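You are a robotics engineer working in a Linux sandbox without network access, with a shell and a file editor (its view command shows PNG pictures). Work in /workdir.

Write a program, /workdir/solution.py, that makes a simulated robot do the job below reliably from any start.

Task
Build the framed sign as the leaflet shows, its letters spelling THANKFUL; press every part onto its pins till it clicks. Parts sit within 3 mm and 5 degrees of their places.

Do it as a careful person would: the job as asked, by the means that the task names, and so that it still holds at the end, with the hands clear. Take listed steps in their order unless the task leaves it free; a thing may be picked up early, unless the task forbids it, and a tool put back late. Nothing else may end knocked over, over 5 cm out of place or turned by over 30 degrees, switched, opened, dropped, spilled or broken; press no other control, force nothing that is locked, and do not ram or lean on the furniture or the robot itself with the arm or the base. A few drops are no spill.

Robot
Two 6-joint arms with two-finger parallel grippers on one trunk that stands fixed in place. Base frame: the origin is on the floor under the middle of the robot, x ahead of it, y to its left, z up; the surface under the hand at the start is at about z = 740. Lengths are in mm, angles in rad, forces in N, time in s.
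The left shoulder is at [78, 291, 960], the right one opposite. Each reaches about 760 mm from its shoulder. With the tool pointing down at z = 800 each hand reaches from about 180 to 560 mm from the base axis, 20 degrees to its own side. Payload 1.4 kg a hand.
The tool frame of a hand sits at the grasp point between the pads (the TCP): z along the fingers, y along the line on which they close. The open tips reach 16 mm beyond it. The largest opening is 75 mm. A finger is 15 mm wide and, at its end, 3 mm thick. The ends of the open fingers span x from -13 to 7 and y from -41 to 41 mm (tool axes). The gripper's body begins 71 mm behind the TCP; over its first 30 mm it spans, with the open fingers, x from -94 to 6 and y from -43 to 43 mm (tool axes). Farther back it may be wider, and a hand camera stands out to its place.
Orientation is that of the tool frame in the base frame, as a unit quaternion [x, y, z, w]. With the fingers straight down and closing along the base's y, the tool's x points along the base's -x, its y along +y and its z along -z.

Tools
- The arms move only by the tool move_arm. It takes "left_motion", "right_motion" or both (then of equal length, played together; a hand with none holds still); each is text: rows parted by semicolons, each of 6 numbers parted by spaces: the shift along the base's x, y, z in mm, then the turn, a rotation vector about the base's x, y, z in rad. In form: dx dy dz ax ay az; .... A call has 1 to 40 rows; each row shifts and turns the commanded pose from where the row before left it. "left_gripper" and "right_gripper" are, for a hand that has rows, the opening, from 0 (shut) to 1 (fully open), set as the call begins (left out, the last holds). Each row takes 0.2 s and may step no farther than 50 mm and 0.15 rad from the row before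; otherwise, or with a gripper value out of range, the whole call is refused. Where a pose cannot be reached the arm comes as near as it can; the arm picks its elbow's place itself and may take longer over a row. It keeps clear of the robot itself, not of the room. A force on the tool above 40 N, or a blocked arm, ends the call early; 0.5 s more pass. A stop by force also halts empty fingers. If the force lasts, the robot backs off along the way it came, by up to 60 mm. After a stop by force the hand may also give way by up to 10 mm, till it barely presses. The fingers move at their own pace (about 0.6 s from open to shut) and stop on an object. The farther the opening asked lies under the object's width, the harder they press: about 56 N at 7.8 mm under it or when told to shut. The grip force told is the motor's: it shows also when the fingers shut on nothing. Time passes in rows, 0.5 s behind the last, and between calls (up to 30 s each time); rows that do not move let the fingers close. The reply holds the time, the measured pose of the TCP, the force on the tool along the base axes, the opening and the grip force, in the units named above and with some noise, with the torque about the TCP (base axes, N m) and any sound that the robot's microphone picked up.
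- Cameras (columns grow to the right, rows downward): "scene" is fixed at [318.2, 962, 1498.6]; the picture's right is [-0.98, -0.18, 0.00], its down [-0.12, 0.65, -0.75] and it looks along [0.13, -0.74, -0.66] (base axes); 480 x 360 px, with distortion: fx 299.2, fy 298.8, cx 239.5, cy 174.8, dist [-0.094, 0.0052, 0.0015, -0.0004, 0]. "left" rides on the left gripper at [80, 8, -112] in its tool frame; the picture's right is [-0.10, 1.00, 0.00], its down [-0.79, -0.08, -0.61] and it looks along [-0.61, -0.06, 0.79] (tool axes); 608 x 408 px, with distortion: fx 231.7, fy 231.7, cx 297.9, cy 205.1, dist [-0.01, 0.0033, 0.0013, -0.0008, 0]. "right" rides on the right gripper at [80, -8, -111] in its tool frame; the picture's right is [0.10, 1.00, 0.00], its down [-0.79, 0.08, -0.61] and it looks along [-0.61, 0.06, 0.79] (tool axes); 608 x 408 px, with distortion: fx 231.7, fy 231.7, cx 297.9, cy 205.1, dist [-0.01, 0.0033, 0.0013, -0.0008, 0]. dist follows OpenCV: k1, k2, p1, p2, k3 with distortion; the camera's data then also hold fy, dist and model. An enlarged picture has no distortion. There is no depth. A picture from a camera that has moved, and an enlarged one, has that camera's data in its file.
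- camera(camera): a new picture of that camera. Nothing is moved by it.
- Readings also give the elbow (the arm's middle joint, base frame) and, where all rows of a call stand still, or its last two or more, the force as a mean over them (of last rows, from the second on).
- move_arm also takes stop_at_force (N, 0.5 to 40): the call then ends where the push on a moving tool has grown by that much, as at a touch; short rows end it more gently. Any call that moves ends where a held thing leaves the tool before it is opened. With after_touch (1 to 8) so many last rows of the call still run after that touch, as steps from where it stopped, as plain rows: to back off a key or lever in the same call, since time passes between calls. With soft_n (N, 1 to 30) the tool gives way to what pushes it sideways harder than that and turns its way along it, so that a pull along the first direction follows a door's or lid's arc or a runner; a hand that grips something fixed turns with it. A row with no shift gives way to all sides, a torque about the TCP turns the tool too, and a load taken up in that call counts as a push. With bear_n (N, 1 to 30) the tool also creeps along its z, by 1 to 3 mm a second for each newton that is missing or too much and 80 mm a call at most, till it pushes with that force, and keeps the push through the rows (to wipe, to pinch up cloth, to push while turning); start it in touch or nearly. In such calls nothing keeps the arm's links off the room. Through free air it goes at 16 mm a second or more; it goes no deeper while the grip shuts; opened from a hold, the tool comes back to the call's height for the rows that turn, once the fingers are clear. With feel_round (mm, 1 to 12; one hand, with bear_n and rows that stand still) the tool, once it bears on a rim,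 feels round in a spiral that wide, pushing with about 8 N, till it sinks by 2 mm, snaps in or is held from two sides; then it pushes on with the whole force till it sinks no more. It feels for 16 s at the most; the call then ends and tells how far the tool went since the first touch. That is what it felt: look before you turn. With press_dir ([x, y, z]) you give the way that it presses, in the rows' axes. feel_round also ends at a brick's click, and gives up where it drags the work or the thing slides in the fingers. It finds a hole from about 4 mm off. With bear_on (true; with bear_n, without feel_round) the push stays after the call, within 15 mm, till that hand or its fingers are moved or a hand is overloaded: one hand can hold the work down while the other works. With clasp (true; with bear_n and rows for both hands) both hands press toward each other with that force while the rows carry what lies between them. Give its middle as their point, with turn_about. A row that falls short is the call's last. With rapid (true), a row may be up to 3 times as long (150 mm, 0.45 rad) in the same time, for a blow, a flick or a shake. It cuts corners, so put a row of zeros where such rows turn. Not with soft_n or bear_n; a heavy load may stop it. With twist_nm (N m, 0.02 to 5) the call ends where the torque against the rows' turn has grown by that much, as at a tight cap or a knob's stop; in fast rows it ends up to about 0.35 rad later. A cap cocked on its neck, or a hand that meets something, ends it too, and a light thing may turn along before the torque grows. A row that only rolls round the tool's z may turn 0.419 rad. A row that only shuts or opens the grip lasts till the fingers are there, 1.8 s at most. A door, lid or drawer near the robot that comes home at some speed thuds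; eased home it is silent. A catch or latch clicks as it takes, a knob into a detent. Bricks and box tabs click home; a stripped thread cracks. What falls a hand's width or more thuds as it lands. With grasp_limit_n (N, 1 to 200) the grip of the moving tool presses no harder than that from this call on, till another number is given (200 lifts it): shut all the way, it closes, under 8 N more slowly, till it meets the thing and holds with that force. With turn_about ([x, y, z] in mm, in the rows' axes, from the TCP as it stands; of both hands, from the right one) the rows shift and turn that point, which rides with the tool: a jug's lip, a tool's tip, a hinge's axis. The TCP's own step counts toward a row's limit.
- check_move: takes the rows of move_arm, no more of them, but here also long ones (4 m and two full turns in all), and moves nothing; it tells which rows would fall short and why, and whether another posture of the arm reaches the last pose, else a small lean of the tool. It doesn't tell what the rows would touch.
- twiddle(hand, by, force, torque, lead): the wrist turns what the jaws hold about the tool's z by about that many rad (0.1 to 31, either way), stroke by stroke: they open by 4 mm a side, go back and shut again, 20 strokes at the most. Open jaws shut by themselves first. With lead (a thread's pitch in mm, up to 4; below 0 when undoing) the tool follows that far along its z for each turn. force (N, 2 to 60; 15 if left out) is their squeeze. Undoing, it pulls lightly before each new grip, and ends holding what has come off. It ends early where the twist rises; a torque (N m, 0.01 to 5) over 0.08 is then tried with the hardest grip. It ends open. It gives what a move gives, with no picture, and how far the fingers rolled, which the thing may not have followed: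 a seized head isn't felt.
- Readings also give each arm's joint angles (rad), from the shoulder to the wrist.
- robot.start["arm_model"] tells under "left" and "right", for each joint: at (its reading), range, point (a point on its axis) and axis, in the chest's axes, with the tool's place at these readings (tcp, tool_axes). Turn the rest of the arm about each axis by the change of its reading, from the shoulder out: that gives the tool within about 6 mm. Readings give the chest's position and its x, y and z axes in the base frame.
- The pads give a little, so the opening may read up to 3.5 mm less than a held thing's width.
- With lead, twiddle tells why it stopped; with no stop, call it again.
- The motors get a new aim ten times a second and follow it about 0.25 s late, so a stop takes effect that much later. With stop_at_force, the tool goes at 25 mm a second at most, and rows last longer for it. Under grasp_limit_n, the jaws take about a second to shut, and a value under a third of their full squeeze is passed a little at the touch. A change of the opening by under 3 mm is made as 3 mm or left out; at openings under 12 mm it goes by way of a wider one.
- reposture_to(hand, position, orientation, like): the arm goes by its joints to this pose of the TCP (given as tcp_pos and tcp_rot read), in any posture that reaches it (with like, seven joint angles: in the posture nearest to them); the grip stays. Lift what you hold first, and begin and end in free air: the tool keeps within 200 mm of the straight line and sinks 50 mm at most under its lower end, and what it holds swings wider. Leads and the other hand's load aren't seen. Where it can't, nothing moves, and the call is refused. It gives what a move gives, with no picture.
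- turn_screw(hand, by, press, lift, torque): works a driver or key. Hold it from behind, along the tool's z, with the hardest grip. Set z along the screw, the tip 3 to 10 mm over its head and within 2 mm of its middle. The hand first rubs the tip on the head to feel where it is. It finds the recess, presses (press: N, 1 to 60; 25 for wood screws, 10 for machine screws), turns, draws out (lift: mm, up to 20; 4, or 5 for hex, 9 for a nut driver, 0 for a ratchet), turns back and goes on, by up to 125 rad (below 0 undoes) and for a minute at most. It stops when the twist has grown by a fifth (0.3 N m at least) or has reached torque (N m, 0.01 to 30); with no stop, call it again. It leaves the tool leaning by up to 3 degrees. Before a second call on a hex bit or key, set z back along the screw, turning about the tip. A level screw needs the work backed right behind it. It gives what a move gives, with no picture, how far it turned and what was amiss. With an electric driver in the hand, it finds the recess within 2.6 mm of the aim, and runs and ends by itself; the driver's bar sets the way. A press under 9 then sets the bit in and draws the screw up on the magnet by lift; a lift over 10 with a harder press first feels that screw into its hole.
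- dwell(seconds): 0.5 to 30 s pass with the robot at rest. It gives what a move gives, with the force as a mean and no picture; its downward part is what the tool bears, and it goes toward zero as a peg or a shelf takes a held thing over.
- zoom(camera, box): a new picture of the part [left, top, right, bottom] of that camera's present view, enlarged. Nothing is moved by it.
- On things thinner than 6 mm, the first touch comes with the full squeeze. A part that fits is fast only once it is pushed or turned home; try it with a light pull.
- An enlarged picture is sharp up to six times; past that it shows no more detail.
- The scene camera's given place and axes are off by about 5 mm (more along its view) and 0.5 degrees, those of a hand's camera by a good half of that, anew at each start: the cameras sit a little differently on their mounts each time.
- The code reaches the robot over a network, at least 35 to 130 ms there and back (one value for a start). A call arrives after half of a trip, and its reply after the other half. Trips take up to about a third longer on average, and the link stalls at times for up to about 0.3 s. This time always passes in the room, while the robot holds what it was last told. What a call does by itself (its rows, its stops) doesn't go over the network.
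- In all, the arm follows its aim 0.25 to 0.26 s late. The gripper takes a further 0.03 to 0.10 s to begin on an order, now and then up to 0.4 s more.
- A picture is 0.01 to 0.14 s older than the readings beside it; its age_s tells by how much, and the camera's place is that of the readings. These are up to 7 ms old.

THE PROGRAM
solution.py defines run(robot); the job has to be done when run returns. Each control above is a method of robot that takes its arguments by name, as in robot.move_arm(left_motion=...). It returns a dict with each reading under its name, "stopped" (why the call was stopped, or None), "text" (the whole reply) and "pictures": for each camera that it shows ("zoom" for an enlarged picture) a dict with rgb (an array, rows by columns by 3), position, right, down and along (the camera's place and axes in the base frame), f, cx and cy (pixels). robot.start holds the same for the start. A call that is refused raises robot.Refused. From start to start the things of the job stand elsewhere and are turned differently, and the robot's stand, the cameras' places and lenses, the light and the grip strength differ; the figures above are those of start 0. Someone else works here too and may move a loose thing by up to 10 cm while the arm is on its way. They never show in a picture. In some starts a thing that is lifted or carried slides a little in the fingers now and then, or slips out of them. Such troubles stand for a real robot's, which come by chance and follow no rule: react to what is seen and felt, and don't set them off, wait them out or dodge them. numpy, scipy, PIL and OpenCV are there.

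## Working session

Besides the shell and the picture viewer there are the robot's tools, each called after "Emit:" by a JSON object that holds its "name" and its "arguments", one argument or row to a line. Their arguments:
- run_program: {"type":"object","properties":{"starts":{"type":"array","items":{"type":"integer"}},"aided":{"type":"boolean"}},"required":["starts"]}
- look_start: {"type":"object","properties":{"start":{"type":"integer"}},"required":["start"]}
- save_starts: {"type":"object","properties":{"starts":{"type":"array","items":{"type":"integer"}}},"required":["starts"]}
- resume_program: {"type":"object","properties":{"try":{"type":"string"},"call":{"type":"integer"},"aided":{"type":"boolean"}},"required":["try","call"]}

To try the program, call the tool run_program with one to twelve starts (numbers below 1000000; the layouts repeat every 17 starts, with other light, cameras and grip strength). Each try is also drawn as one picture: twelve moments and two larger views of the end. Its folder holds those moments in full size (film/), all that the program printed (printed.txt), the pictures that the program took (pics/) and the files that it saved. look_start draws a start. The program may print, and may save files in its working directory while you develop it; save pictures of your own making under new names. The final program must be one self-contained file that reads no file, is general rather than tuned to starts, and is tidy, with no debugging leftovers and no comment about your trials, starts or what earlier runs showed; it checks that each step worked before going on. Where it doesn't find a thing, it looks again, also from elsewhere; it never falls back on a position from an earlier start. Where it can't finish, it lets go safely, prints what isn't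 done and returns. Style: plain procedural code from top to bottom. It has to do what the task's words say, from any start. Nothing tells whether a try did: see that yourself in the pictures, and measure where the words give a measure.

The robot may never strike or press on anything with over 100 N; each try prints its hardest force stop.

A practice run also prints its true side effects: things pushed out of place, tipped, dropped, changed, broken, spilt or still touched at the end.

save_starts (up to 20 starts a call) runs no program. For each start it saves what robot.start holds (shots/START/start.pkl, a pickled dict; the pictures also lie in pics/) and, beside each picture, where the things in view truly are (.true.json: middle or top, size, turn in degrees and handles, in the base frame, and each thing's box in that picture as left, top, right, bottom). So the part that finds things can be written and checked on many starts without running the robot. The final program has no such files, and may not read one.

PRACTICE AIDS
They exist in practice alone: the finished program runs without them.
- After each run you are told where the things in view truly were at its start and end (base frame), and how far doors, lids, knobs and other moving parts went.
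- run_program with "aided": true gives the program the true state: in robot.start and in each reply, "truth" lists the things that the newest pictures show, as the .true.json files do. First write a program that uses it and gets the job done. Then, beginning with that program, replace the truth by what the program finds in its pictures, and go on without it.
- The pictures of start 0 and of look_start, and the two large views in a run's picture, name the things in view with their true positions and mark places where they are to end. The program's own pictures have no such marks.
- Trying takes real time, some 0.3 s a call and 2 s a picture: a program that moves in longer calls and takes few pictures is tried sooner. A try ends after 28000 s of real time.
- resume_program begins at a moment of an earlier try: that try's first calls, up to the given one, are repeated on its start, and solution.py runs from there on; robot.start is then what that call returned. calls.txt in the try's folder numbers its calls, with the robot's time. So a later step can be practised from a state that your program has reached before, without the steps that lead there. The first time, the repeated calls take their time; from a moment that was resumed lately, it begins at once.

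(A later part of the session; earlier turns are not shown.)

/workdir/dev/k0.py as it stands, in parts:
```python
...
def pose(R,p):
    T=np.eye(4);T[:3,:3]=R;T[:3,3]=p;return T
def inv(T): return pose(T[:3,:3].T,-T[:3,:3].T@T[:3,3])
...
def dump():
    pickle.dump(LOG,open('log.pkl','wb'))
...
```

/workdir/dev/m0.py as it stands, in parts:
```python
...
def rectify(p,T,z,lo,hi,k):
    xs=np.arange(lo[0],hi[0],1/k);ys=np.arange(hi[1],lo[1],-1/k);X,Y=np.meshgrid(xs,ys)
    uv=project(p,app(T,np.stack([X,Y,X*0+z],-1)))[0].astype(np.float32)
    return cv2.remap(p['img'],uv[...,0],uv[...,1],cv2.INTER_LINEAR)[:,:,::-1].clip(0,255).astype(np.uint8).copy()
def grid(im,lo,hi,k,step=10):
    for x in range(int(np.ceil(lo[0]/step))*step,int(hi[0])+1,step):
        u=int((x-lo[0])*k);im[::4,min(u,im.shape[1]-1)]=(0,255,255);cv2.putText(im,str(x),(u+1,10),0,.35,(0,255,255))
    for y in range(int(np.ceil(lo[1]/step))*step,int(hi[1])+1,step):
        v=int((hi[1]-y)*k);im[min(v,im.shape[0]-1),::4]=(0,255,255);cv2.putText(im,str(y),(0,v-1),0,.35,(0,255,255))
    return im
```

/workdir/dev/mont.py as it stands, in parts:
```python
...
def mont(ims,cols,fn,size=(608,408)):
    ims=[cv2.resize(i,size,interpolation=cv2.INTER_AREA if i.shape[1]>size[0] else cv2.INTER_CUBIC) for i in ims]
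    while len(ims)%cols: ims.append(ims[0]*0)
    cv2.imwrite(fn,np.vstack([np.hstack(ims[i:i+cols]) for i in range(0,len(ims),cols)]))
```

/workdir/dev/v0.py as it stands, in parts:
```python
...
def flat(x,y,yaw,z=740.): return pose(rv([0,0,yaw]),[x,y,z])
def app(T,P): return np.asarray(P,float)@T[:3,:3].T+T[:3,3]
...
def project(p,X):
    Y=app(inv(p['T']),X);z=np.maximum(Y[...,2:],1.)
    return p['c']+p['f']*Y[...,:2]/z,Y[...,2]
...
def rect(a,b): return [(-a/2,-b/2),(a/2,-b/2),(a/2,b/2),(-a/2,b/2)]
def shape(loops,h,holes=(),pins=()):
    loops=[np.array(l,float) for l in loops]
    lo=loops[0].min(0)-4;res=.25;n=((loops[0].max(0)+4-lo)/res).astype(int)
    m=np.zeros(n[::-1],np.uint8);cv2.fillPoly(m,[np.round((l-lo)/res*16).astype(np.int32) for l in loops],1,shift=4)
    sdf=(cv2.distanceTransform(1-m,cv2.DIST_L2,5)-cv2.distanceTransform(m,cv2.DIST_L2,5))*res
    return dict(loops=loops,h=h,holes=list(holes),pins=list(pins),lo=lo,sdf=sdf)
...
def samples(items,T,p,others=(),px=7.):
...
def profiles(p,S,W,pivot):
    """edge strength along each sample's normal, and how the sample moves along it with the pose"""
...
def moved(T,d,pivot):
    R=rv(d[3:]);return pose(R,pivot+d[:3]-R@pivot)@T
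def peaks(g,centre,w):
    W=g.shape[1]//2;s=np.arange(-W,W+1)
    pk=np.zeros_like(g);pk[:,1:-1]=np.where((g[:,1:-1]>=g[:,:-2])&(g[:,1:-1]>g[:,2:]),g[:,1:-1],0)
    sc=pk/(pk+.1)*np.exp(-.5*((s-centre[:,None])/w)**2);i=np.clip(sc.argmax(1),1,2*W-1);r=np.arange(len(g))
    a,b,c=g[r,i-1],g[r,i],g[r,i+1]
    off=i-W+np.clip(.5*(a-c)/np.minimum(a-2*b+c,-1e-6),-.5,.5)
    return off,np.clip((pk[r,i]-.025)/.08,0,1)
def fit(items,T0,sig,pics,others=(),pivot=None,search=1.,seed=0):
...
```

View /workdir/start0/pics/000_scene.png

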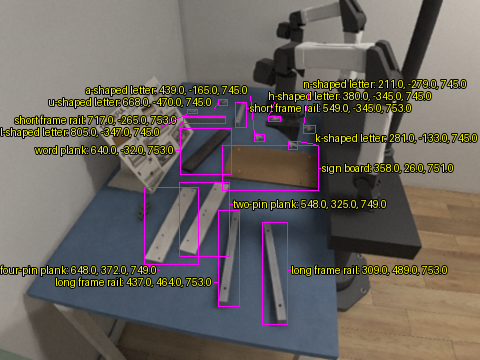

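```bash
cd /workdir; cat tmp/a4.py; cat tmp/a5.py; cat tmp/a6.py; cat dev/e2.py; ls pics; ls runs/009_start4; cat shots/0/pics/*scene*.true.json | head -c 2500
```

```text
import sys; sys.path.insert(0,'dev')
from k0 import *; from m0 import *
SH={k:shape(*v) for k,v in DEF.items()}
V=[]
for run,lim in (('006',99),('009',135)):
    L=pickle.load(open(f'runs/{run}_start4/log.pkl','rb'))
    objs=[[key(t['name']),flat(*t['centre'][:2],np.radians(t['yaw']))] for t in L[0][2]['truth'] if key(t['name']) in SH]
    items=[(SH[k],T) for k,T in objs]
    for i,(n,k,r,c) in enumerate(L[:lim]):
        if n!='camera':continue
        h=k['camera'];p=picture(r['pictures'][h]);p['mask']=gmask();tcp=np.array(L[i-1][2][h+'_tcp_pos'])
        f=max([fit(items,T0,[4,4,4,.025,.025,.02],[p],pivot=tcp,seed=s) for s in range(3) for T0 in ([moved(np.eye(4),-np.r_[0,yy,7,np.radians([rx,4.3,-5.4])],tcp) for yy,rx in ((7,2.5),(0,0),(-7,-3))] if h=="right" else [moved(np.eye(4),-np.r_[0,0,0,np.radians([1,-1.3,-2.6])],tcp)])],key=lambda f:f['score'])
        pics=[p];j=i+1
        while L[j][0]=='zoom':pics.append(picture(L[j][2]['pictures']['zoom']));j+=1
        for q in pics:
            q['T']=inv(f['T'])@q['read']
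            if 'mask' not in q:
                u,v=np.meshgrid(np.arange(q['img'].shape[1]),np.arange(q['img'].shape[0]));w=(np.stack([u,v],-1)-q['c'])/q['f']*p['f']+p['c']
                q['mask']=p['mask'][w[...,1].clip(0,407).astype(int),w[...,0].clip(0,607).astype(int)]
            q['img']=q['img'].astype(np.uint8)
        V.append(dict(pics=pics,obj=k['obj'],hand=h,q=qq(L[i-1][2],h),tool=rd(L[i-1][2],h)))
        print(run,i,k['obj'],'%.2f'%f['score'],app(inv(f["T"]),tcp)-tcp,np.degrees(lg(f["T"][:3,:3].T)))
pickle.dump((V,objs),open('tmp/V.pkl','wb'))
import sys; sys.path.insert(0,'dev')
from k0 import *; from m0 import *; from mont import mont
V,objs=pickle.load(open('tmp/V.pkl','rb'))
def mos(vs,T,z,lo,hi,k):
    out=None
    for v in vs:
        for p in v['pics']:
            p=dict(p);p['img']=p['img']*~p['mask'][...,None]
            im=rectify(p,T,z,lo,hi,k);ok=cv2.erode((im.sum(2)>0).astype(np.uint8),np.ones((5,5)))>0
            out=im if out is None else np.where(ok[...,None],im,out)
    return grid(out.copy(),lo,hi,k)
O=dict(objs[::-1]);ims=[]
def vv(n):return [v for v in V if v['obj'].startswith(n)]
lo,hi=(-185,-32),(185,32)
ims=[mos(vv('sign')[1:2],O['board'],8,(-185,-110),(185,110),5),mos(vv('two')[1:2],O['two'],10,lo,hi,5),mos(vv('four')[1:2],O['four'],10,lo,hi,5),mos(vv('word'),O['word'],18,lo,hi,5),mos(vv('long frame rail4')[1:2],O['long'],26,(-185,-16),(185,16),5),mos(vv('short frame rail6'),O['short']@flat(0,0,np.pi/2,0),26,(-185,-16),(185,16),5)]
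cv2.imwrite('tmp/x.png',np.vstack(ims)[:, :])
import sys; sys.path.insert(0,'dev')
from k0 import *; from m0 import *; from mont import mont
V,objs=pickle.load(open('tmp/V.pkl','rb'))
ims=[]
for nm,T in (('sprigR',flat(395,-575,0)),('sprigL',flat(318,41,np.radians(-56))),('heart',flat(657,-484,0))):
  for v in [v for v in V if v['obj']==nm]:
    ims.append(grid(rectify(v['pics'][1],T,10,(-55,-55),(55,55),5),(-55,-55),(55,55),5,10))
mont(ims,4,'tmp/x.png',(450,450))
def run(robot):
    init(robot);t0=time.time()
    TT={t['name']+str(i):t for i,t in enumerate(robot.start['truth']) if 'letter' in t['name'] or 'short' in t['name']}
    TT['heart']=dict(centre=[657,-484,745],size=[30,30,11],yaw=0)
    TT['sprigR']=dict(centre=[395,-575,745],size=[80,30,11],yaw=0)
    TT['sprigL']=dict(centre=[318,41,745],size=[80,30,11],yaw=0)
    for nm,t in TT.items():
        X=np.array(t['centre']);h='left' if X[1]>-60 else 'right'
        big=max(t['size'])>100
        a0=np.arctan2(X[1]-(300 if h=='left' else -300),X[0]-60)
        for da in (-1.4,0,1.4):
            T=None
            for dist in ((260,290,320,360) if big else (200,220,250,290)):
                for el in (1.15,1.0,.85,.7):
                    if T is None:T=view_pose(h,X,dist,a0+da,el)
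            if T is None: print(nm,da,'none');continue
            go(h,T);call('dwell',seconds=.5)
            p=call('camera',camera=h)['pictures'][h];LOG[-1][1]['obj']=nm
            if not big: zoom_at(h,p,X,3.5 if 'sprig' in nm else 5)
            else:
                a=np.radians(t['yaw']+(90 if t['size'][1]>t['size'][0] else 0));d=np.array([np.cos(a),np.sin(a),0])*max(t['size'])*.3
                for Y in [X-d,X+d]: zoom_at(h,p,Y,3)
    for h,P in (('left',[400,640,860]),('right',[480,-600,860])):
        goq(h,M[h]['at']);go(h,down(P,np.sign(P[1])*.8,-.1))
        for g in (1,.7,.4,.15,0):
            r=call('move_arm',**{h+'_motion':';'.join(['0 0 0 0 0 0']*3),h+'_gripper':g});print(r[h+'_finger_gap'])
            call('camera',camera=h);LOG[-1][1]['obj']='finger'
            call('zoom',camera=h,box=[200,140,400,274])
            call('zoom',camera=h,box=[110,140,510,408])
    dump()
calls.txt
film
film.png
log.pkl
pics
printed.txt
solution.py
{"time_s": 0.0, "things": [{"name": "sign board", "centre": [358.0, 26.0, 751.0], "size": [360.0, 210.0, 22.0], "yaw": -1.0, "tilt": 0, "foot_top_z": [740.0, 761.0], "box": [222, 145, 318, 190]}, {"name": "two-pin plank", "centre": [548.0, 325.0, 749.0], "size": [314.0, 54.0, 18.0], "yaw": -97.0, "tilt": 0, "foot_top_z": [740.0, 757.0], "box": [179, 182, 229, 256]}, {"name": "four-pin plank", "centre": [648.0, 372.0, 749.0], "size": [314.0, 54.0, 18.0], "yaw": -93.0, "tilt": 0, "foot_top_z": [740.0, 757.0], "box": [144, 187, 198, 264]}, {"name": "word plank", "centre": [640.0, -32.0, 753.0], "size": [314.0, 54.0, 26.0], "yaw": -108.0, "tilt": 0, "foot_top_z": [740.0, 765.0], "box": [180, 128, 231, 174]}, {"name": "long frame rail", "centre": [437.0, 464.0, 753.0], "size": [314.0, 22.0, 26.0], "yaw": -86.0, "tilt": 0, "foot_top_z":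 [740.0, 766.0], "box": [218, 210, 239, 306]}, {"name": "long frame rail", "centre": [309.0, 489.0, 753.0], "size": [314.0, 22.0, 26.0], "yaw": 104.0, "tilt": 0, "foot_top_z": [740.0, 766.0], "box": [262, 222, 287, 324]}, {"name": "short frame rail", "centre": [549.0, -345.0, 753.0], "size": [22.0, 210.0, 26.0], "yaw": 0.0, "tilt": 0, "foot_top_z": [740.0, 766.0], "box": [235, 102, 246, 127]}, {"name": "short frame rail", "centre": [717.0, -265.0, 753.0], "size": [22.0, 210.0, 26.0], "yaw": -80.0, "tilt": 0, "foot_top_z": [740.0, 766.0], "box": [183, 116, 225, 123]}, {"name": "t-shaped letter", "centre": [600.0, -600.0, 745.0], "size": [33.0, 44.0, 11.0], "yaw": -89.0, "tilt": 0, "foot_top_z": [740.0, 751.0]}, {"name": "h-shaped letter", "centre": [380.0, -345.0, 745.0], "size": [33.0, 44.0, 11.0], "yaw": 124.0, "tilt": 0, "foot_top_z": [740.0, 751.0], "box": [268, 116, 280, 121]}, {"name": "a-shaped letter", "centre": [439.0, -165.0, 745.0], "size": [35.0, 44.0, 11.0], "yaw": -146.0, "tilt": 0, "foot_top_z": [740.0, 751.0], "box": [254, 134, 264, 141]}, {"name": "n-shaped letter", "centre": [211.0, -279.0, 745.0], "size": [33.0, 44.0, 11.0], "yaw": 139.0, "tilt": 0, "foot_top_z": [740.0, 751.0], "box": [303, 125, 315, 133]}, {"name": "k-shaped letter", "centre": [281.0, -133.0, 745.0], "size": [32.0, 44.0, 11.0], "yaw": -164.0, "tilt": 0, "foot_top_z": [740.0, 751.0], "box": [288, 141, 297, 149]}, {"name": "f-shaped letter", "centre": [323.0, -211.0, 745.0], "size": [33.0, 44.0, 11.0], "yaw": 89.0, "tilt": 0, "foot_top_z": [740.0, 751.0]}, {"name": "u-shaped letter", "centre": [668.0, -470.0, 745.0], "size": [33.0, 44.0, 11.0], "
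```

```bash
cd /workdir; python tmp/a6.py; python - <<'E'
import pickle
V,objs=pickle.load(open('tmp/V.pkl','rb'))
for v in V: print(v['obj'],v['hand'],len(v['pics']),v['q'].round(2))
print([(k,T[:2,3]) for k,T in objs])
E
```

```text
sign board0 left 5 [ 0.44  1.22  0.37  1.38  1.   -1.26]
sign board0 left 5 [ 0.65  0.96  0.74  1.    1.56 -0.  ]
sign board0 left 5 [0.87 1.2  0.39 1.36 2.14 1.25]
two-pin plank1 left 4 [-0.18 -0.03  2.29  0.89  1.58 -1.03]
two-pin plank1 left 4 [-0.24  0.    2.26  0.88  1.57 -0.01]
two-pin plank1 left 4 [-0.31 -0.03  2.29  0.88  1.57  1.03]
four-pin plank2 left 4 [-0.02  1.14  0.49  1.51  1.57 -1.07]
four-pin plank2 left 4 [-0.05  1.04  0.63  1.33  1.57 -0.01]
four-pin plank2 left 4 [-0.08  1.13  0.5   1.5   1.57  1.06]
word plank3 left 4 [0.52 1.25 0.26 1.03 1.57 0.  ]
long frame rail4 left 4 [-0.34  0.44  1.7   1.    1.58 -1.05]
long frame rail4 left 4 [-0.39  0.47  1.64  1.02  1.57 -0.01]
long frame rail4 left 4 [-0.43  0.45  1.69  1.01  1.57  1.04]
long frame rail5 left 4 [-0.2   0.67  1.33  1.14  1.57 -1.06]
long frame rail5 left 4 [-0.24  0.71  1.27  1.16  1.57 -0.01]
long frame rail5 left 4 [-0.28  0.66  1.35  1.13  1.57  1.05]
short frame rail6 right 3 [-0.18  0.86  1.01  1.12  1.57 -0.  ]
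short frame rail7 right 3 [-0.02  0.97  0.81  0.75  1.57  0.  ]
t-shaped letter8 right 2 [-0.38  0.87  1.25  1.03  1.57  1.3 ]
t-shaped letter8 right 2 [-0.29  0.9   1.11  0.98  1.57  0.  ]
t-shaped letter8 right 2 [-0.2   0.86  1.25  1.02  1.57 -1.3 ]
h-shaped letter9 right 2 [-0.98  0.83  1.31  1.    1.57  1.3 ]
h-shaped letter9 right 2 [-0.89  0.98  1.04  1.13  1.57  0.  ]
h-shaped letter9 right 2 [-0.8   0.83  1.32  1.    1.57 -1.3 ]
a-shaped letter10 right 2 [-0.5   0.27  2.22  0.66  1.57  1.25]
a-shaped letter10 right 2 [-0.36  0.37  2.08  0.69  1.57  0.  ]
a-shaped letter10 right 2 [-0.21  0.27  2.22  0.65  1.57 -1.25]
n-shaped letter11 right 2 [0.58 0.54 1.81 0.78 1.57 1.28]
n-shaped letter11 right 2 [0.69 0.65 1.62 0.87 1.57 0.  ]
n-shaped letter11 right 2 [ 0.8   0.55  1.81  0.79  1.57 -1.29]
k-shaped letter12 right 2 [0.15 0.29 2.19 0.67 1.57 1.24]
k-shaped letter12 right 2 [ 0.29  0.39  2.05  0.7   1.57 -0.  ]
k-shaped letter12 right 2 [ 0.43  0.29  2.19  0.66  1.57 -1.26]
f-shaped letter13 right 2 [-0.49  0.56  1.78  0.8   1.57  1.28]
f-shaped letter13 right 2 [-0.38  0.66  1.6   0.87  1.57  0.  ]
f-shaped letter13 right 2 [-0.27  0.56  1.78  0.8   1.57 -1.29]
u-shaped letter14 right 2 [-0.14  0.67  1.59  0.88  1.57  1.28]
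u-shaped letter14 right 2 [-0.04  0.79  1.38  0.97  1.57 -0.01]
u-shaped letter14 right 2 [ 0.06  0.68  1.59  0.88  1.57 -1.3 ]
l-shaped letter15 right 2 [-0.17  0.18  2.33  0.63  1.57  1.23]
l-shaped letter15 right 2 [-0.01  0.29  2.19  0.66  1.57  0.  ]
l-shaped letter15 right 2 [ 0.15  0.18  2.33  0.63  1.57 -1.24]
heart right 2 [-0.3   1.07  0.88  0.59  1.57 -0.01]
sprigR right 2 [-0.78  0.79  1.39  0.96  1.57  1.29]
sprigR right 2 [-0.69  0.93  1.13  1.08  1.57  0.  ]
sprigR right 2 [-0.59  0.79  1.39  0.97  1.57 -1.31]
sprigL left 2 [ 0.9   0.55  1.79  0.8   1.57 -1.28]
sprigL left 2 [ 0.79  0.66  1.61  0.87  1.57 -0.  ]
sprigL left 2 [0.68 0.56 1.79 0.8  1.57 1.28]
[('board', array([514., -48.])), ('two', array([283., 355.])), ('four', array([559., 323.])), ('word', array([670., -50.])), ('long', array([397., 437.])), ('long', array([470., 400.])), ('short', array([ 560., -389.])), ('short', array([ 742., -315.])), ('T', array([ 493., -431.])), ('H', array([ 339., -644.])), ('A', array([ 319., -396.])), ('N', array([340., -68.])), ('K', array([ 330., -218.])), ('F', array([ 402., -437.])), ('U', array([ 462., -315.])), ('L', array([ 310., -303.]))]
```

View /workdir/tmp/x.png

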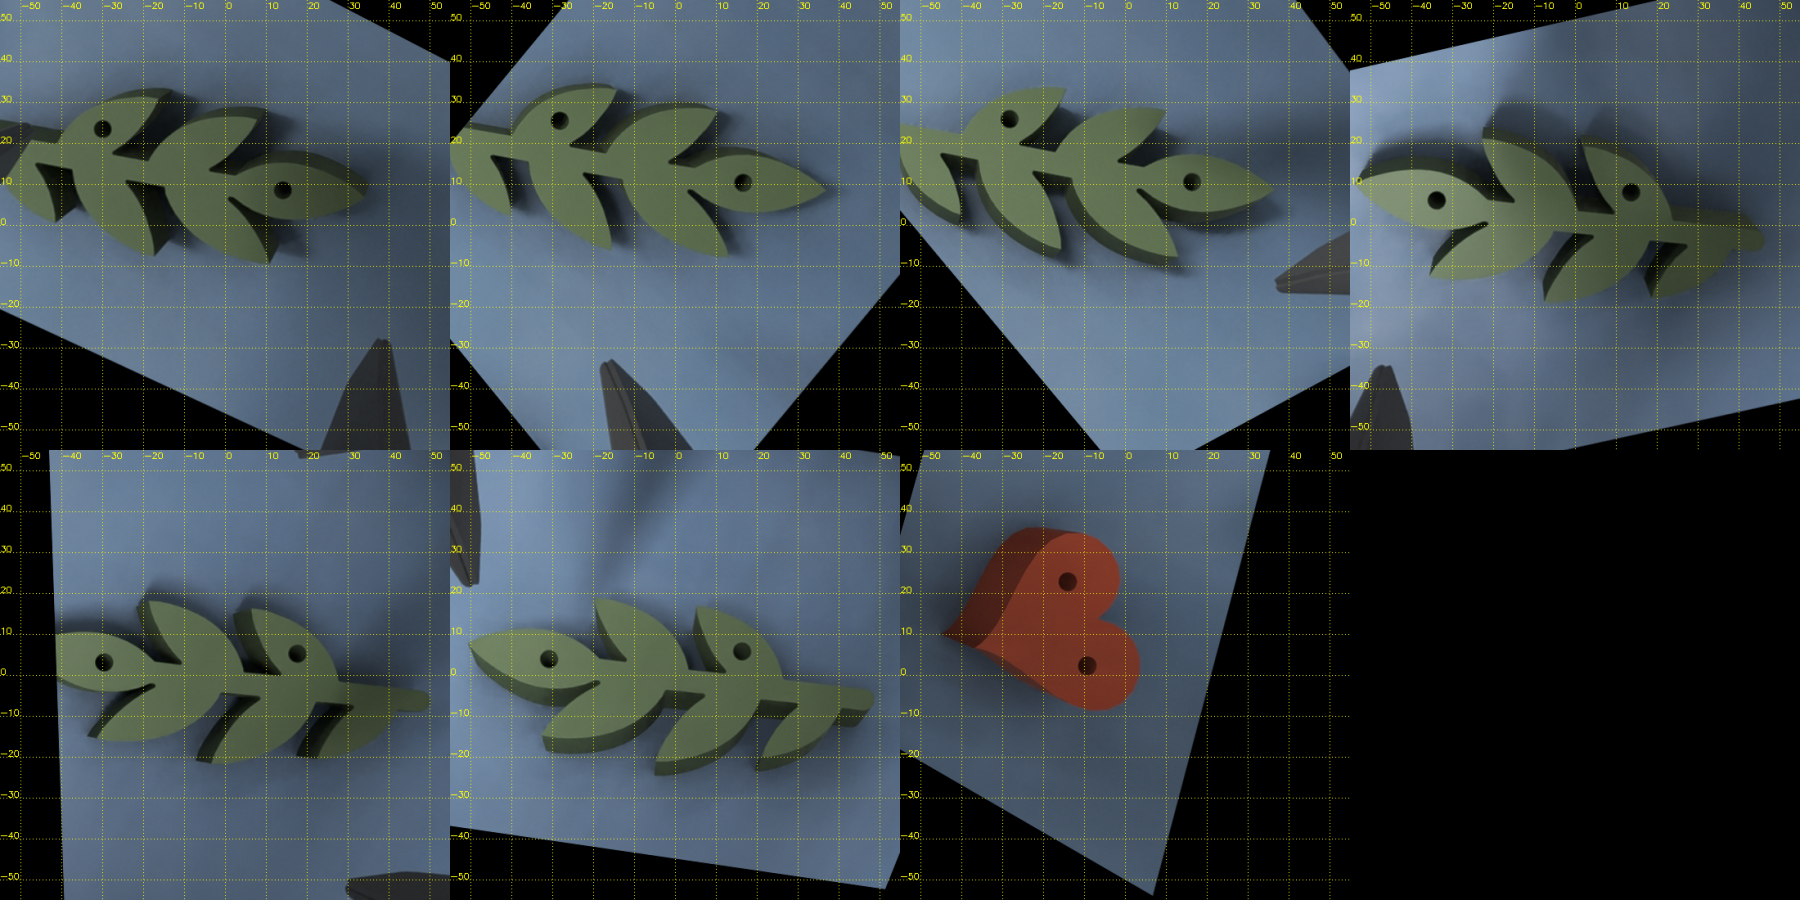

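```bash
cd /workdir; cat > tmp/a7.py <<'E'
import sys; sys.path.insert(0,'dev')
from k0 import *; from m0 import *; from mont import mont
V,objs=pickle.load(open('tmp/V.pkl','rb'))
ims=[]
v=[v for v in V if v['obj']=='sprigL'][2]
im=rectify(v['pics'][1],flat(318,41,np.radians(-56)),10,(-55,-30),(55,25),14)
im=np.clip(im*1.8,0,255).astype(np.uint8)
cv2.imwrite('tmp/x.png',grid(im,(-55,-30),(55,25),14,5))
E
python tmp/a7.py
```

```text
(no output)
```

View /workdir/tmp/x.png

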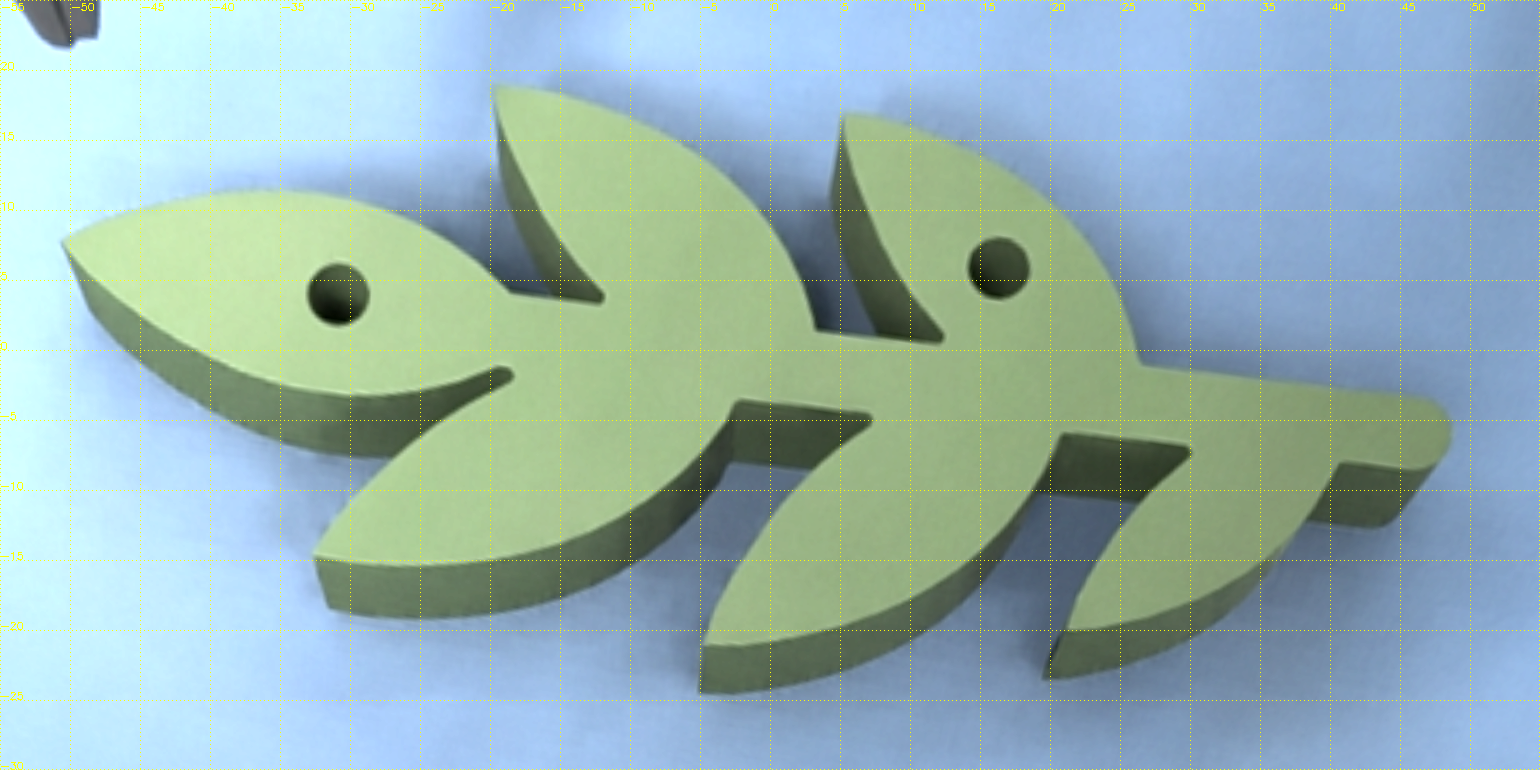

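```bash
cd /workdir; cat > tmp/a7.py <<'E'
import sys; sys.path.insert(0,'dev')
from k0 import *; from m0 import *; from mont import mont
V,objs=pickle.load(open('tmp/V.pkl','rb'))
ims=[]
v=[v for v in V if v['obj']=='heart'][0]
T=flat(657-11.95,-484+12.55,np.arctan2(-20.5,4.7))
im=rectify(v['pics'][1],T,10,(-30,-35),(30,20),14)
im=np.clip(im*1.8,0,255).astype(np.uint8)
cv2.imwrite('tmp/x.png',grid(im,(-30,-35),(30,20),14,5))
E
python tmp/a7.py
```

```text
(no output)
```

View /workdir/tmp/x.png

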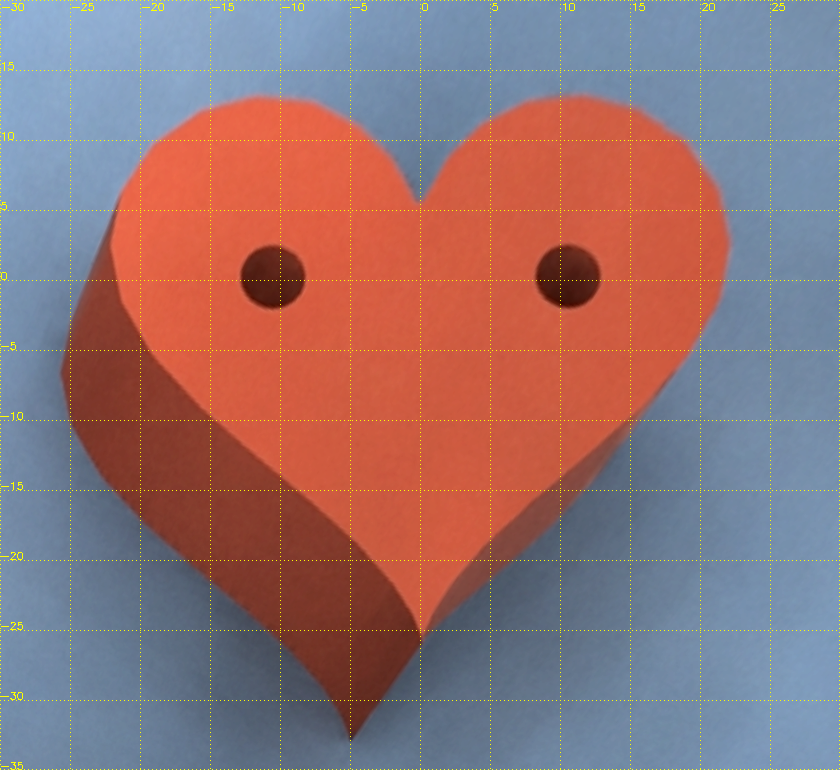

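```bash
cd /workdir; cat > dev/m1.py <<'E'
from v0 import *
spx=[(62,242),(130,305),(215,362),(290,389),(360,396),(440,388),(505,366),(514,378),(440,423),(375,483),(314,554),(400,567),(500,561),(590,530),(670,480),(737,400),(868,412),(872,423),(800,478),(745,550),(705,644),(810,635),(910,600),(990,545),(1035,485),(1062,433),(1186,445),(1190,456),(1135,510),(1095,565),(1068,630),(1160,612),(1245,572),(1305,520),(1338,463),(1418,469),(1443,455),(1451,430),(1440,406),(1420,397),(1141,365),(1115,285),(1065,212),(1000,163),(925,128),(843,112),(860,195),(895,275),(945,335),(938,344),(816,330),(792,260),(745,190),(680,142),(590,103),(494,84),(510,160),(550,232),(605,295),(598,303),(512,292),(450,240),(380,205),(300,190),(215,194),(130,214)]
SPR=[(u/14-55,25-v/14) for u,v in spx]
def heart(s,y0):
    t=np.radians([30,42,54,66,78,90,102,114,126,138,150]);t=np.r_[np.radians([18]),t]
    x=16*np.sin(t)**3*s;y=(13*np.cos(t)-5*np.cos(2*t)-2*np.cos(3*t)-np.cos(4*t))*s+y0
    r=list(zip(x,y))[::-1][:-1]
    return [(0,-16.3*s+y0)]+r+[(0,6.2*s+y0)]+[(-a,b) for a,b in r[::-1]]
a=np.linspace(0,np.pi,13)
def free(loops,h,holes):
    n=[len(l) for l in loops];x0=np.r_[np.concatenate([np.ravel(l) for l in loops]),h,np.ravel(holes),2.3]
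    def f(x):
        L=[];i=0
        for k in n:L.append(x[i:i+2*k].reshape(-1,2));i+=2*k
        return L,x[i],[(x[i+1],x[i+2],x[i+5]),(x[i+3],x[i+4],x[i+5])],[]
    return x0,f
B={
'board':([360,210,8,120,94,120,70,135,13,147,-70,169,75,3,13],lambda x:([rect(x[0],x[1])],x[2],[],[(s*x[3],t*x[4],x[13],x[14]) for s in(-1,1) for t in(-1,1)]+[(s*x[11],t*x[12],x[13],x[14]) for s in(-1,1) for t in(-1,1)]+[(s*x[i],x[i+1],x[13],x[14]) for s in(-1,1) for i in(5,7,9)])),
'two':([314,54,10,120,14,3.4,10,6.5,1.9,7.5],lambda x:([rect(x[0],x[1])],x[2],[(s*x[3],x[4],x[5]) for s in(-1,1)],[(s*x[6],x[7],x[8],x[9]) for s in(-1,1)])),
'four':([314,54,10,147,-14.5,3.4,114.5,5,67.5,7.3,1.9,7.5],lambda x:([rect(x[0],x[1])],x[2],[(s*x[3],x[4],x[5]) for s in(-1,1)],[(s*x[i],x[i+1],x[10],x[11]) for s in(-1,1) for i in (6,8)])),
'word':([314,54,18,38,1.9,7.5]+[0,16.5,0,-16.5,-12,15,12,-15,0,16,0,-10,-12,15,12,-15,-11.5,15,-11.5,-15,10,17.5,-12,-15,-12,14,12,14,-12,15,10,-17.5],lambda x:([rect(x[0],x[1])],x[2],[],[((i//2-3.5)*38+x[6+2*i],x[7+2*i],x[4],x[5]) for i in range(16)])),
'long':([314,22,26,120,0,3.5],lambda x:([rect(x[0],x[1])],x[2],[(s*x[3],x[4],x[5]) for s in(-1,1)],[])),
'short':([22,210,26,75,0,3.5],lambda x:([rect(x[0],x[1])],x[2],[(x[4],s*x[3],x[5]) for s in(-1,1)],[])),
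'T':free([[(-4.5,-22),(4.5,-22),(4.5,13),(16.5,13),(16.5,22),(-16.5,22),(-16.5,13),(-4.5,13)]],11,[0,16.5,0,-16.5]),
'H':free([[(-16.5,-22),(-7.5,-22),(-7.5,-4.5),(7.5,-4.5),(7.5,-22),(16.5,-22),(16.5,22),(7.5,22),(7.5,4.5),(-7.5,4.5),(-7.5,22),(-16.5,22)]],11,[-12,15,12,-15]),
'F':free([[(-16.5,-22),(-7.5,-22),(-7.5,-5.3),(11.5,-5.3),(11.5,3.7),(-7.5,3.7),(-7.5,13),(16.5,13),(16.5,22),(-16.5,22)]],11,[10,17.5,-12,-15]),
'L':free([[(-16.5,-22),(16.5,-22),(16.5,-13),(-7.5,-13),(-7.5,22),(-16.5,22)]],11,[-12,15,10,-17.5]),
'U':([16.5,22,7.5,-5.5,16.5,7.5,11,12,14,2.3],lambda x:([[(-x[0],x[1])]+list(zip(-x[0]*np.cos(a),x[3]-x[4]*np.sin(a)))+[(x[0],x[1]),(x[2],x[1])]+list(zip(x[2]*np.cos(a),x[3]-x[5]*np.sin(a)))+[(-x[2],x[1])]],x[6],[(-x[7],x[8],x[9]),(x[7],x[8],x[9])],[])),
'N':free([[(-16.5,-22),(-7.5,-22),(-7.5,4),(6,-22),(16.5,-22),(16.5,22),(7.5,22),(7.5,-4),(-6,22),(-16.5,22)]],11,[-12,15,12,-15]),
'A':free([[(-17.3,-22),(-8,-22),(-6,-14.2),(6,-14.2),(8,-22),(17.3,-22),(5.6,22),(-5.6,22)],[(-3.8,-6.2),(0,10),(3.8,-6.2)]],11,[0,16,0,-10]),
'K':free([[(-16,-22),(-7,-22),(-7,-9),(-2.5,-3.2),(6.5,-22),(16,-22),(3.5,5),(15.7,22),(5,22),(-7,5.5),(-7,22),(-16,22)]],11,[-11.5,15,-11.5,-15]),
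'sprigL':free([SPR],10,[-30.8,4,16.4,5.9]),
'heart':([1.33,3.4,10,10,6.2,2.3],lambda x:([heart(x[0],x[1])],x[2],[(-x[3],x[4],x[5]),(x[3],x[4],x[5])],[])),
}
def mirror(d): return [np.array(l)[::-1]*[-1,1] for l in d[0]],d[1],[(-x,y,r) for x,y,r in d[2]],[]
E
cat > tmp/ba.py <<'E'
import sys; sys.path.insert(0,'dev')
from k0 import *; from m0 import *; from m1 import *; from mont import mont
import scipy.sparse as sp
V,objs=pickle.load(open('tmp/V.pkl','rb'))
X={k:np.array(v[0],float) for k,v in B.items()};X0={k:v.copy() for k,v in X.items()}
def build(k,x=None):
    b='sprigL' if k=='sprigR' else k;d=B[b][1](X[b] if x is None else x)
    return mirror(d) if k=='sprigR' else d
def raw(d): return np.r_[np.concatenate([np.ravel(l) for l in d[0]]),d[1],np.ravel(d[2]),np.ravel(d[3])]
objs=[list(o) for o in objs]
T=flat(657-11.95,-484+12.55,np.arctan2(-20.5,4.7))@flat(0,-6.2,0,0)
objs+=[['heart',T],['sprigL',flat(318,41,np.radians(-56))],['sprigR',flat(395-13,-575+15,np.radians(-16))]]
SH={k:shape(*build(k)) for k,_ in objs}
# orientation flips / initial refinement for each object from its own views
def own(i):
    k,T=objs[i];out=[]
    for v in V:
        for p in v['pics'][1:]:
            uv,z=project(p,T[:3,3]);
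            if z>0 and z<420 and -200<uv[0]<800 and -100<uv[1]<500: out.append(p)
    return out
def fl(p): q=dict(p);q['img']=p['img'].astype(np.float32);return q
for i,(k,T) in enumerate(objs):
    if k.startswith('sprig') or k=='heart':
        ps=[fl(v['pics'][1]) for v in V if v['obj']==k][-1:]
        f=max([fit([(SH[k],np.eye(4))],T,[5,5,.5,.005,.005,.15],ps,seed=s) for s in range(4)],key=lambda f:f['score']);print(k,f['score'],f['d'])
        objs[i][1]=flat(*f['T'][:2,3],np.arctan2(f['T'][1,0],f['T'][0,0]))
for v in V:
    if v['obj'] in('sprigL','sprigR','heart'):
        it=[(SH[k],T) for k,T in objs if k==v['obj']];c=it[0][1][:3,3]
        f=max([fit(it,np.eye(4),[2,2,2,.003,.003,.02],[fl(v['pics'][1])],pivot=c,seed=s) for s in range(3)],key=lambda f:f['score']);print(v['obj'],f['score'],f['d'])
        for p in v['pics']:p['T']=inv(f['T'])@p['T']
off={};n=0
for k in X: off[k]=n;n+=len(X[k])
no=n;n+=3*len(objs);nv=n;n+=6*len(V)
for it,w in enumerate([2.5,2,1.5,1.5,1.2,1,1,1]):
    SH={k:shape(*build(k)) for k,_ in objs};items=[(SH[k],T) for k,T in objs];DR={}
    for k in SH:
        b='sprigL' if k=='sprigR' else k;r0=raw(build(k));DR[k]=np.array([(raw(build(k,X[b]+1e-4*e))-r0)/1e-4 for e in np.eye(len(X[b]))]).T
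    A=np.zeros((n,n));g=np.zeros(n);stat=[]
    for vi,v in enumerate(V):
        C=v['pics'][0]['T'][:3,3].copy()
        for p in v['pics']:
            p=fl(p);vis=[i for i,(s,T) in enumerate(items) if (lambda u,z:((z>0)&(np.abs(u[:,0]-304)<450)&(np.abs(u[:,1]-204)<350)).any())(*project(p,app(T,np.c_[np.linspace(s['loops'][0].min(0),s['loops'][0].max(0),7),np.zeros(7)])))]
            if not vis: continue
            S=samples([items[i] for i in vis],np.eye(4),p,px=5.)
            if not len(S):continue
            gg,J,uv,nn=profiles(p,S,8,C);o,wt=peaks(gg,np.zeros(len(S)),w*1.3)
            wt=wt*np.array([1,.8,.25,.5,1,1])[S[:,6].astype(int)]/(1+(o/(w*.6))**2)**2
            scale=np.linalg.norm(J[:,:3],axis=1);wt=wt*np.clip(scale/1.2,0,1)**2
            stat.append(np.c_[o,wt])
            for kk,i in enumerate(vis):
                m=np.nonzero(S[:,8]==kk)[0]
                if not len(m):continue
                k,T=objs[i];s=SH[k];b='sprigL' if k=='sprigR' else k
                gl=J[m,:3]@T[:3,:3];P=app(inv(T),S[m,:3]);kind=S[m,6].astype(int);tag=S[m,7]
                N=sum(len(l) for l in s['loops']);nxt=np.concatenate([np.roll(np.arange(len(l)),-1)+sum(len(q) for q in s['loops'][:j]) for j,l in enumerate(s['loops'])])
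                R=np.zeros((len(m),DR[k].shape[0]))
                for r in range(len(m)):
                    j=int(tag[r]+1e-9)
                    if kind[r]<4:
                        fr=tag[r]-j;R[r,2*j:2*j+2]+=gl[r,:2]*(1-fr);R[r,2*nxt[j]:2*nxt[j]+2]+=gl[r,:2]*fr
                        if kind[r]<2:R[r,2*N]=gl[r,2]
                    else:
                        c=(s['holes'] if kind[r]==4 else s['pins'])[j];a0=2*N+1+(3*j if kind[r]==4 else 3*len(s['holes'])+4*j)
                        R[r,a0:a0+2]=gl[r,:2];R[r,a0+2]=gl[r,:2]@(P[r,:2]-c[:2])/c[2];R[r,2*N]=gl[r,2]
                Jo=np.c_[J[m,:2],np.cross(S[m,:3]-T[:3,3],J[m,:3])[:,2]]
                JJ=np.c_[R@DR[k],Jo,-J[m]];idx=np.r_[off[b]+np.arange(len(X[b])),no+3*i+np.arange(3),nv+6*vi+np.arange(6)]
                A[np.ix_(idx,idx)]+=(JJ*wt[m,None]).T@JJ;g[idx]+=(JJ*wt[m,None]).T@o[m]
    pr=np.zeros(n);e0=np.zeros(n)
    for k in X:
        pr[off[k]:off[k]+len(X[k])]=1/.7**2;e0[off[k]:off[k]+len(X[k])]=X0[k]-X[k]
    pr[off['heart']]=100
    for k,j in (('board',0),('board',1),('two',0),('four',0),('long',0),('short',1)):pr[off[k]+j]=1e3
    pr[no:nv]=np.tile([.1,.1,100],len(objs));pr[nv:]=np.tile([.05,.05,.05,1000,1000,1000],len(V))
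    Ci=np.linalg.inv(A+np.diag(pr));d=Ci@(g+pr*e0)
    for k in X:X[k]+=d[off[k]:off[k]+len(X[k])]
    for i,o in enumerate(objs):e=d[no+3*i:no+3*i+3];o[1]=moved(o[1],np.r_[e[:2],0,0,0,e[2]],o[1][:3,3])
    for vi,v in enumerate(V):
        C=v['pics'][0]['T'][:3,3].copy()
        for p in v['pics']:p['T']=moved(p['T'],d[nv+6*vi:nv+6*vi+6],C)
    st=np.vstack(stat);print(it,'rms',np.sqrt((st[:,0]**2*st[:,1]).sum()/st[:,1].sum()),st[:,1].sum(),flush=True)
np.set_printoptions(precision=2)
for k in X:print(k,X[k]);
pickle.dump((V,objs),open('tmp/V2.pkl','wb'));pickle.dump(X,open('tmp/X.pkl','wb'))
E
time python tmp/ba.py
```

```text
heart 0.29523809523809524 [ 0.103 -0.67   0.059 -0.001 -0.     0.034]
sprigL 0.9314720812182741 [-0.158 -0.     0.345  0.    -0.    -0.001]
sprigR 0.9349593495934959 [-1.346  0.584  0.226  0.    -0.    -0.011]
heart 0.45161290322580644 [-3.2    1.361  3.087 -0.001 -0.001 -0.013]
sprigR 0.9 [-2.317 -2.663 -1.637 -0.    -0.001  0.005]
sprigR 0.9470404984423676 [-0.009  0.027  1.23  -0.    -0.     0.005]
sprigR 0.9378378378378378 [-0.081 -0.154  0.664 -0.     0.     0.   ]
sprigL 0.9300518134715026 [ 0.928  4.142  1.846 -0.     0.     0.002]
sprigL 0.9265536723163842 [ 0.29  -1.314  0.327 -0.    -0.     0.005]
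sprigL 0.9386189258312021 [-0.102 -0.052  0.577  0.    -0.     0.   ]
0 rms 0.7159123332897754 25033.69407022697
1 rms 0.45537636966377465 31584.878879590662
2 rms 0.31484530862534493 33483.98236110232
3 rms 0.28095270680221307 35974.69102143863
4 rms 0.23708005957155862 34937.940979992745
5 rms 0.2074334054760258 33769.028117751914
6 rms 0.2037212203319041 34042.45882527305
7 rms 0.20239774710563888 34137.058449457414
board [360.   210.     9.98 120.09  94.05 120.17  69.49 135.17  12.16 147.08 -70.15 169.15  75.09   2.93  13.  ]
two [314.    54.54   9.46 120.04  14.03   3.34  10.01   6.03   1.81   7.5 ]
four [314.    54.47   9.49 147.05 -15.01   3.33 115.06   5.1   67.84   6.93   1.84   7.5 ]
word [314.01  54.26  17.53  38.     1.8    7.5   -0.07  16.75  -0.08 -16.25 -12.05  15.27  11.95 -14.74  -0.04  16.52  -0.02  -9.71 -12.06  15.26  11.95 -14.86 -11.91  15.36 -12.02 -14.83  10.09  17.96
 -11.99 -14.76 -11.91  14.43  12.11  14.46 -11.9   15.45  10.16 -17.17]
long [314.01  21.75  24.78 120.19  -0.01   3.48]
short [ 21.8  210.    24.78  75.13   0.09   3.38]
T [ -4.49 -22.03   4.47 -21.99   4.5   13.    16.54  13.    16.47  22.02 -16.49  22.01 -16.48  13.01  -4.53  12.99  10.68   0.    16.51  -0.01 -16.52   2.2 ]
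H [-16.46 -21.9   -7.52 -21.97  -7.5   -4.51   7.48  -4.51   7.54 -21.97  16.46 -21.93  16.46  21.97   7.53  21.96   7.51   4.49  -7.51   4.48  -7.54  21.93 -16.46  21.97  10.76 -11.99  15.    12.
 -15.     2.21]
F [-16.44 -21.91  -7.53 -21.91  -7.49  -5.44  11.49  -5.41  11.49   3.56  -7.49   3.57  -7.49  13.04  16.48  13.1   16.46  22.06 -16.49  22.04  10.8   10.01  17.57 -11.99 -14.95   2.2 ]
L [-16.48 -21.97  16.5  -21.96  16.47 -13.06  -7.5  -13.02  -7.51  22.   -16.51  22.    10.79 -12.    15.02  10.02 -17.51   2.2 ]
U [16.47 21.98  7.52 -5.51 16.52  7.4  10.75 12.   14.03  2.2 ]
N [-16.76 -21.66  -7.79 -22.12  -7.75   3.9    7.5  -22.01  16.2  -21.96  16.28  21.96   7.32  22.     7.24  -4.18  -5.04  22.03 -16.72  22.01  10.71 -12.23  15.05  11.74 -15.01   2.22]
A [-17.5  -22.08  -7.92 -22.09  -5.92 -14.09   5.91 -14.12   7.95 -22.11  17.45 -22.04   5.58  21.89  -5.62  21.92  -3.96  -6.09  -0.01   9.9    3.91  -6.08  10.8    0.06  16.21   0.07 -10.01   2.11]
K [-16.05 -21.98  -7.11 -22.01  -7.06  -9.23  -2.57  -3.15   6.5  -22.02  16.39 -22.01   3.46   5.02  15.96  21.95   4.91  21.95  -7.06   5.9   -7.08  21.95 -15.98  21.96  10.84 -11.54  15.   -11.57
 -15.02   2.22]
sprigL [-50.7    7.81 -46.06   3.08 -39.68  -0.77 -34.36  -2.7  -29.28  -3.38 -23.82  -2.81 -18.84  -1.06 -18.16  -2.05 -23.62  -5.14 -28.76  -9.47 -32.65 -14.59 -26.67 -15.52 -19.3  -14.98 -12.82 -13.11
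  -6.86  -9.53  -1.71  -3.57   7.    -4.46   7.25  -5.17   2.33  -9.22  -1.93 -14.76  -4.67 -21.03   2.71 -20.43  10.11 -17.82  15.51 -14.08  18.94  -9.91  20.97  -5.81  29.73  -6.65  29.91  -7.48
  25.96 -11.33  22.92 -15.75  21.31 -19.96  27.71 -18.87  33.99 -16.05  38.09 -12.32  40.88  -7.83  46.3   -8.42  48.17  -7.62  48.91  -5.65  47.93  -3.83  46.58  -3.24  26.64  -0.96  24.73   4.87
  21.22   9.74  16.53  13.28  10.57  15.94   5.12  17.05   6.26  11.53   9.09   5.44  12.51   1.08  12.01   0.5    3.51   1.35   1.72   6.46  -1.74  11.37  -6.45  14.94 -13.01  17.87 -19.8   18.97
 -18.58  14.19 -15.47   8.36 -11.84   3.88 -12.3    3.26 -18.26   4.04 -22.89   7.87 -27.82  10.22 -33.39  11.37 -39.51  11.21 -45.96   9.88   9.86 -30.74   3.88  16.4    5.87   2.13]
heart [1.32 3.34 9.45 9.94 6.26 2.12]
real	0m28.283s
user	0m50.848s
sys	0m0.339s
```

```bash
cd /workdir; cat > tmp/a8.py <<'E'
import sys; sys.path.insert(0,'dev')
from k0 import *; from m0 import *; from m1 import *; from mont import mont
V,objs=pickle.load(open('tmp/V2.pkl','rb'));X=pickle.load(open('tmp/X.pkl','rb'))
O=dict(objs[::-1])
def side(T,P,w,hh):
    out=[]
    for v in V:
        for p in v['pics'][1:]:
            Xw=app(T,P);uv,z=project(p,Xw)
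            if z>0 and 30<uv[0]<570 and 40<uv[1]<380 and not p['mask'][int(uv[1]),int(uv[0])]:
                d=Xw-p['T'][:3,3];el=np.arctan2(-d[2],np.hypot(*d[:2]));out.append((p['f']/z*np.cos(el),p,d))
    out.sort(key=lambda a:-a[0]);ims=[]
    for s,p,d in out[:2]:
        a=d*[1,1,0];a/=np.linalg.norm(a);R=np.c_[np.cross(a,[0,0,1]),[0,0,1],-a]
        im=rectify(p,pose(R,app(T,P)),0,(-w,-6),(w,hh),16);ims.append(grid(np.clip(im*1.5,0,255).astype(np.uint8),(-w,-6),(w,hh),16,2));print(s)
    return ims
ims=side(O['board'],[120,94,10],11,16)+side(O['board'],[135,12,10],11,16)+side(O['two'],[10,6,10],11,16)+side(O['four'],[115,5,10],11,16)
mont(ims,4,'tmp/x.png',(352,352))
E
python tmp/a8.py
```

```text
2.450723544853919
2.324749373035206
3.0774648214738156
3.0591805893373207
1.3779645346091898
1.3740631908362286
2.0559159428875637
1.887570745610184
```

View /workdir/tmp/x.png

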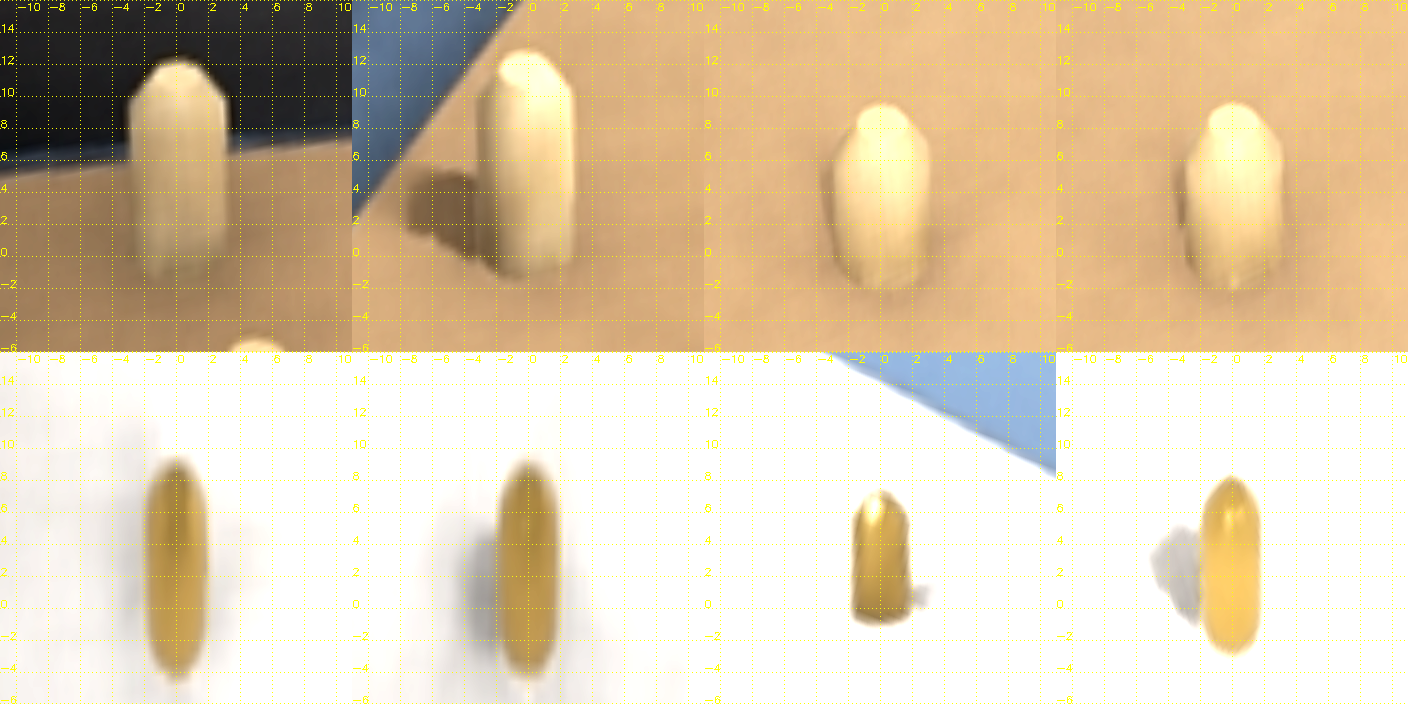

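```bash
cd /workdir; cat > tmp/a9.py <<'E'
import sys; sys.path.insert(0,'dev')
from k0 import *; from m0 import *; from mont import mont
L=pickle.load(open('runs/009_start4/log.pkl','rb'))
ims=[]
for i,(n,k,r,c) in enumerate(L):
    if k.get('obj')=='finger' and k['camera']=='left' and L[i-1][2]['left_finger_gap'] and i<150:
        g=L[i-1][2]['left_finger_gap'];print(i,g)
        if 50<g<60: continue
        for p in (r['pictures']['left'],L[i+1][2]['pictures']['zoom'],L[i+2][2]['pictures']['zoom']):
            ims.append((255*(p['rgb'][:,:,::-1]/255.)**.6).astype(np.uint8))
mont(ims[:9],3,'tmp/x.png')
E
python tmp/a9.py
```

```text
137 75.0
141 53.0
145 30.0
149 11.0
```

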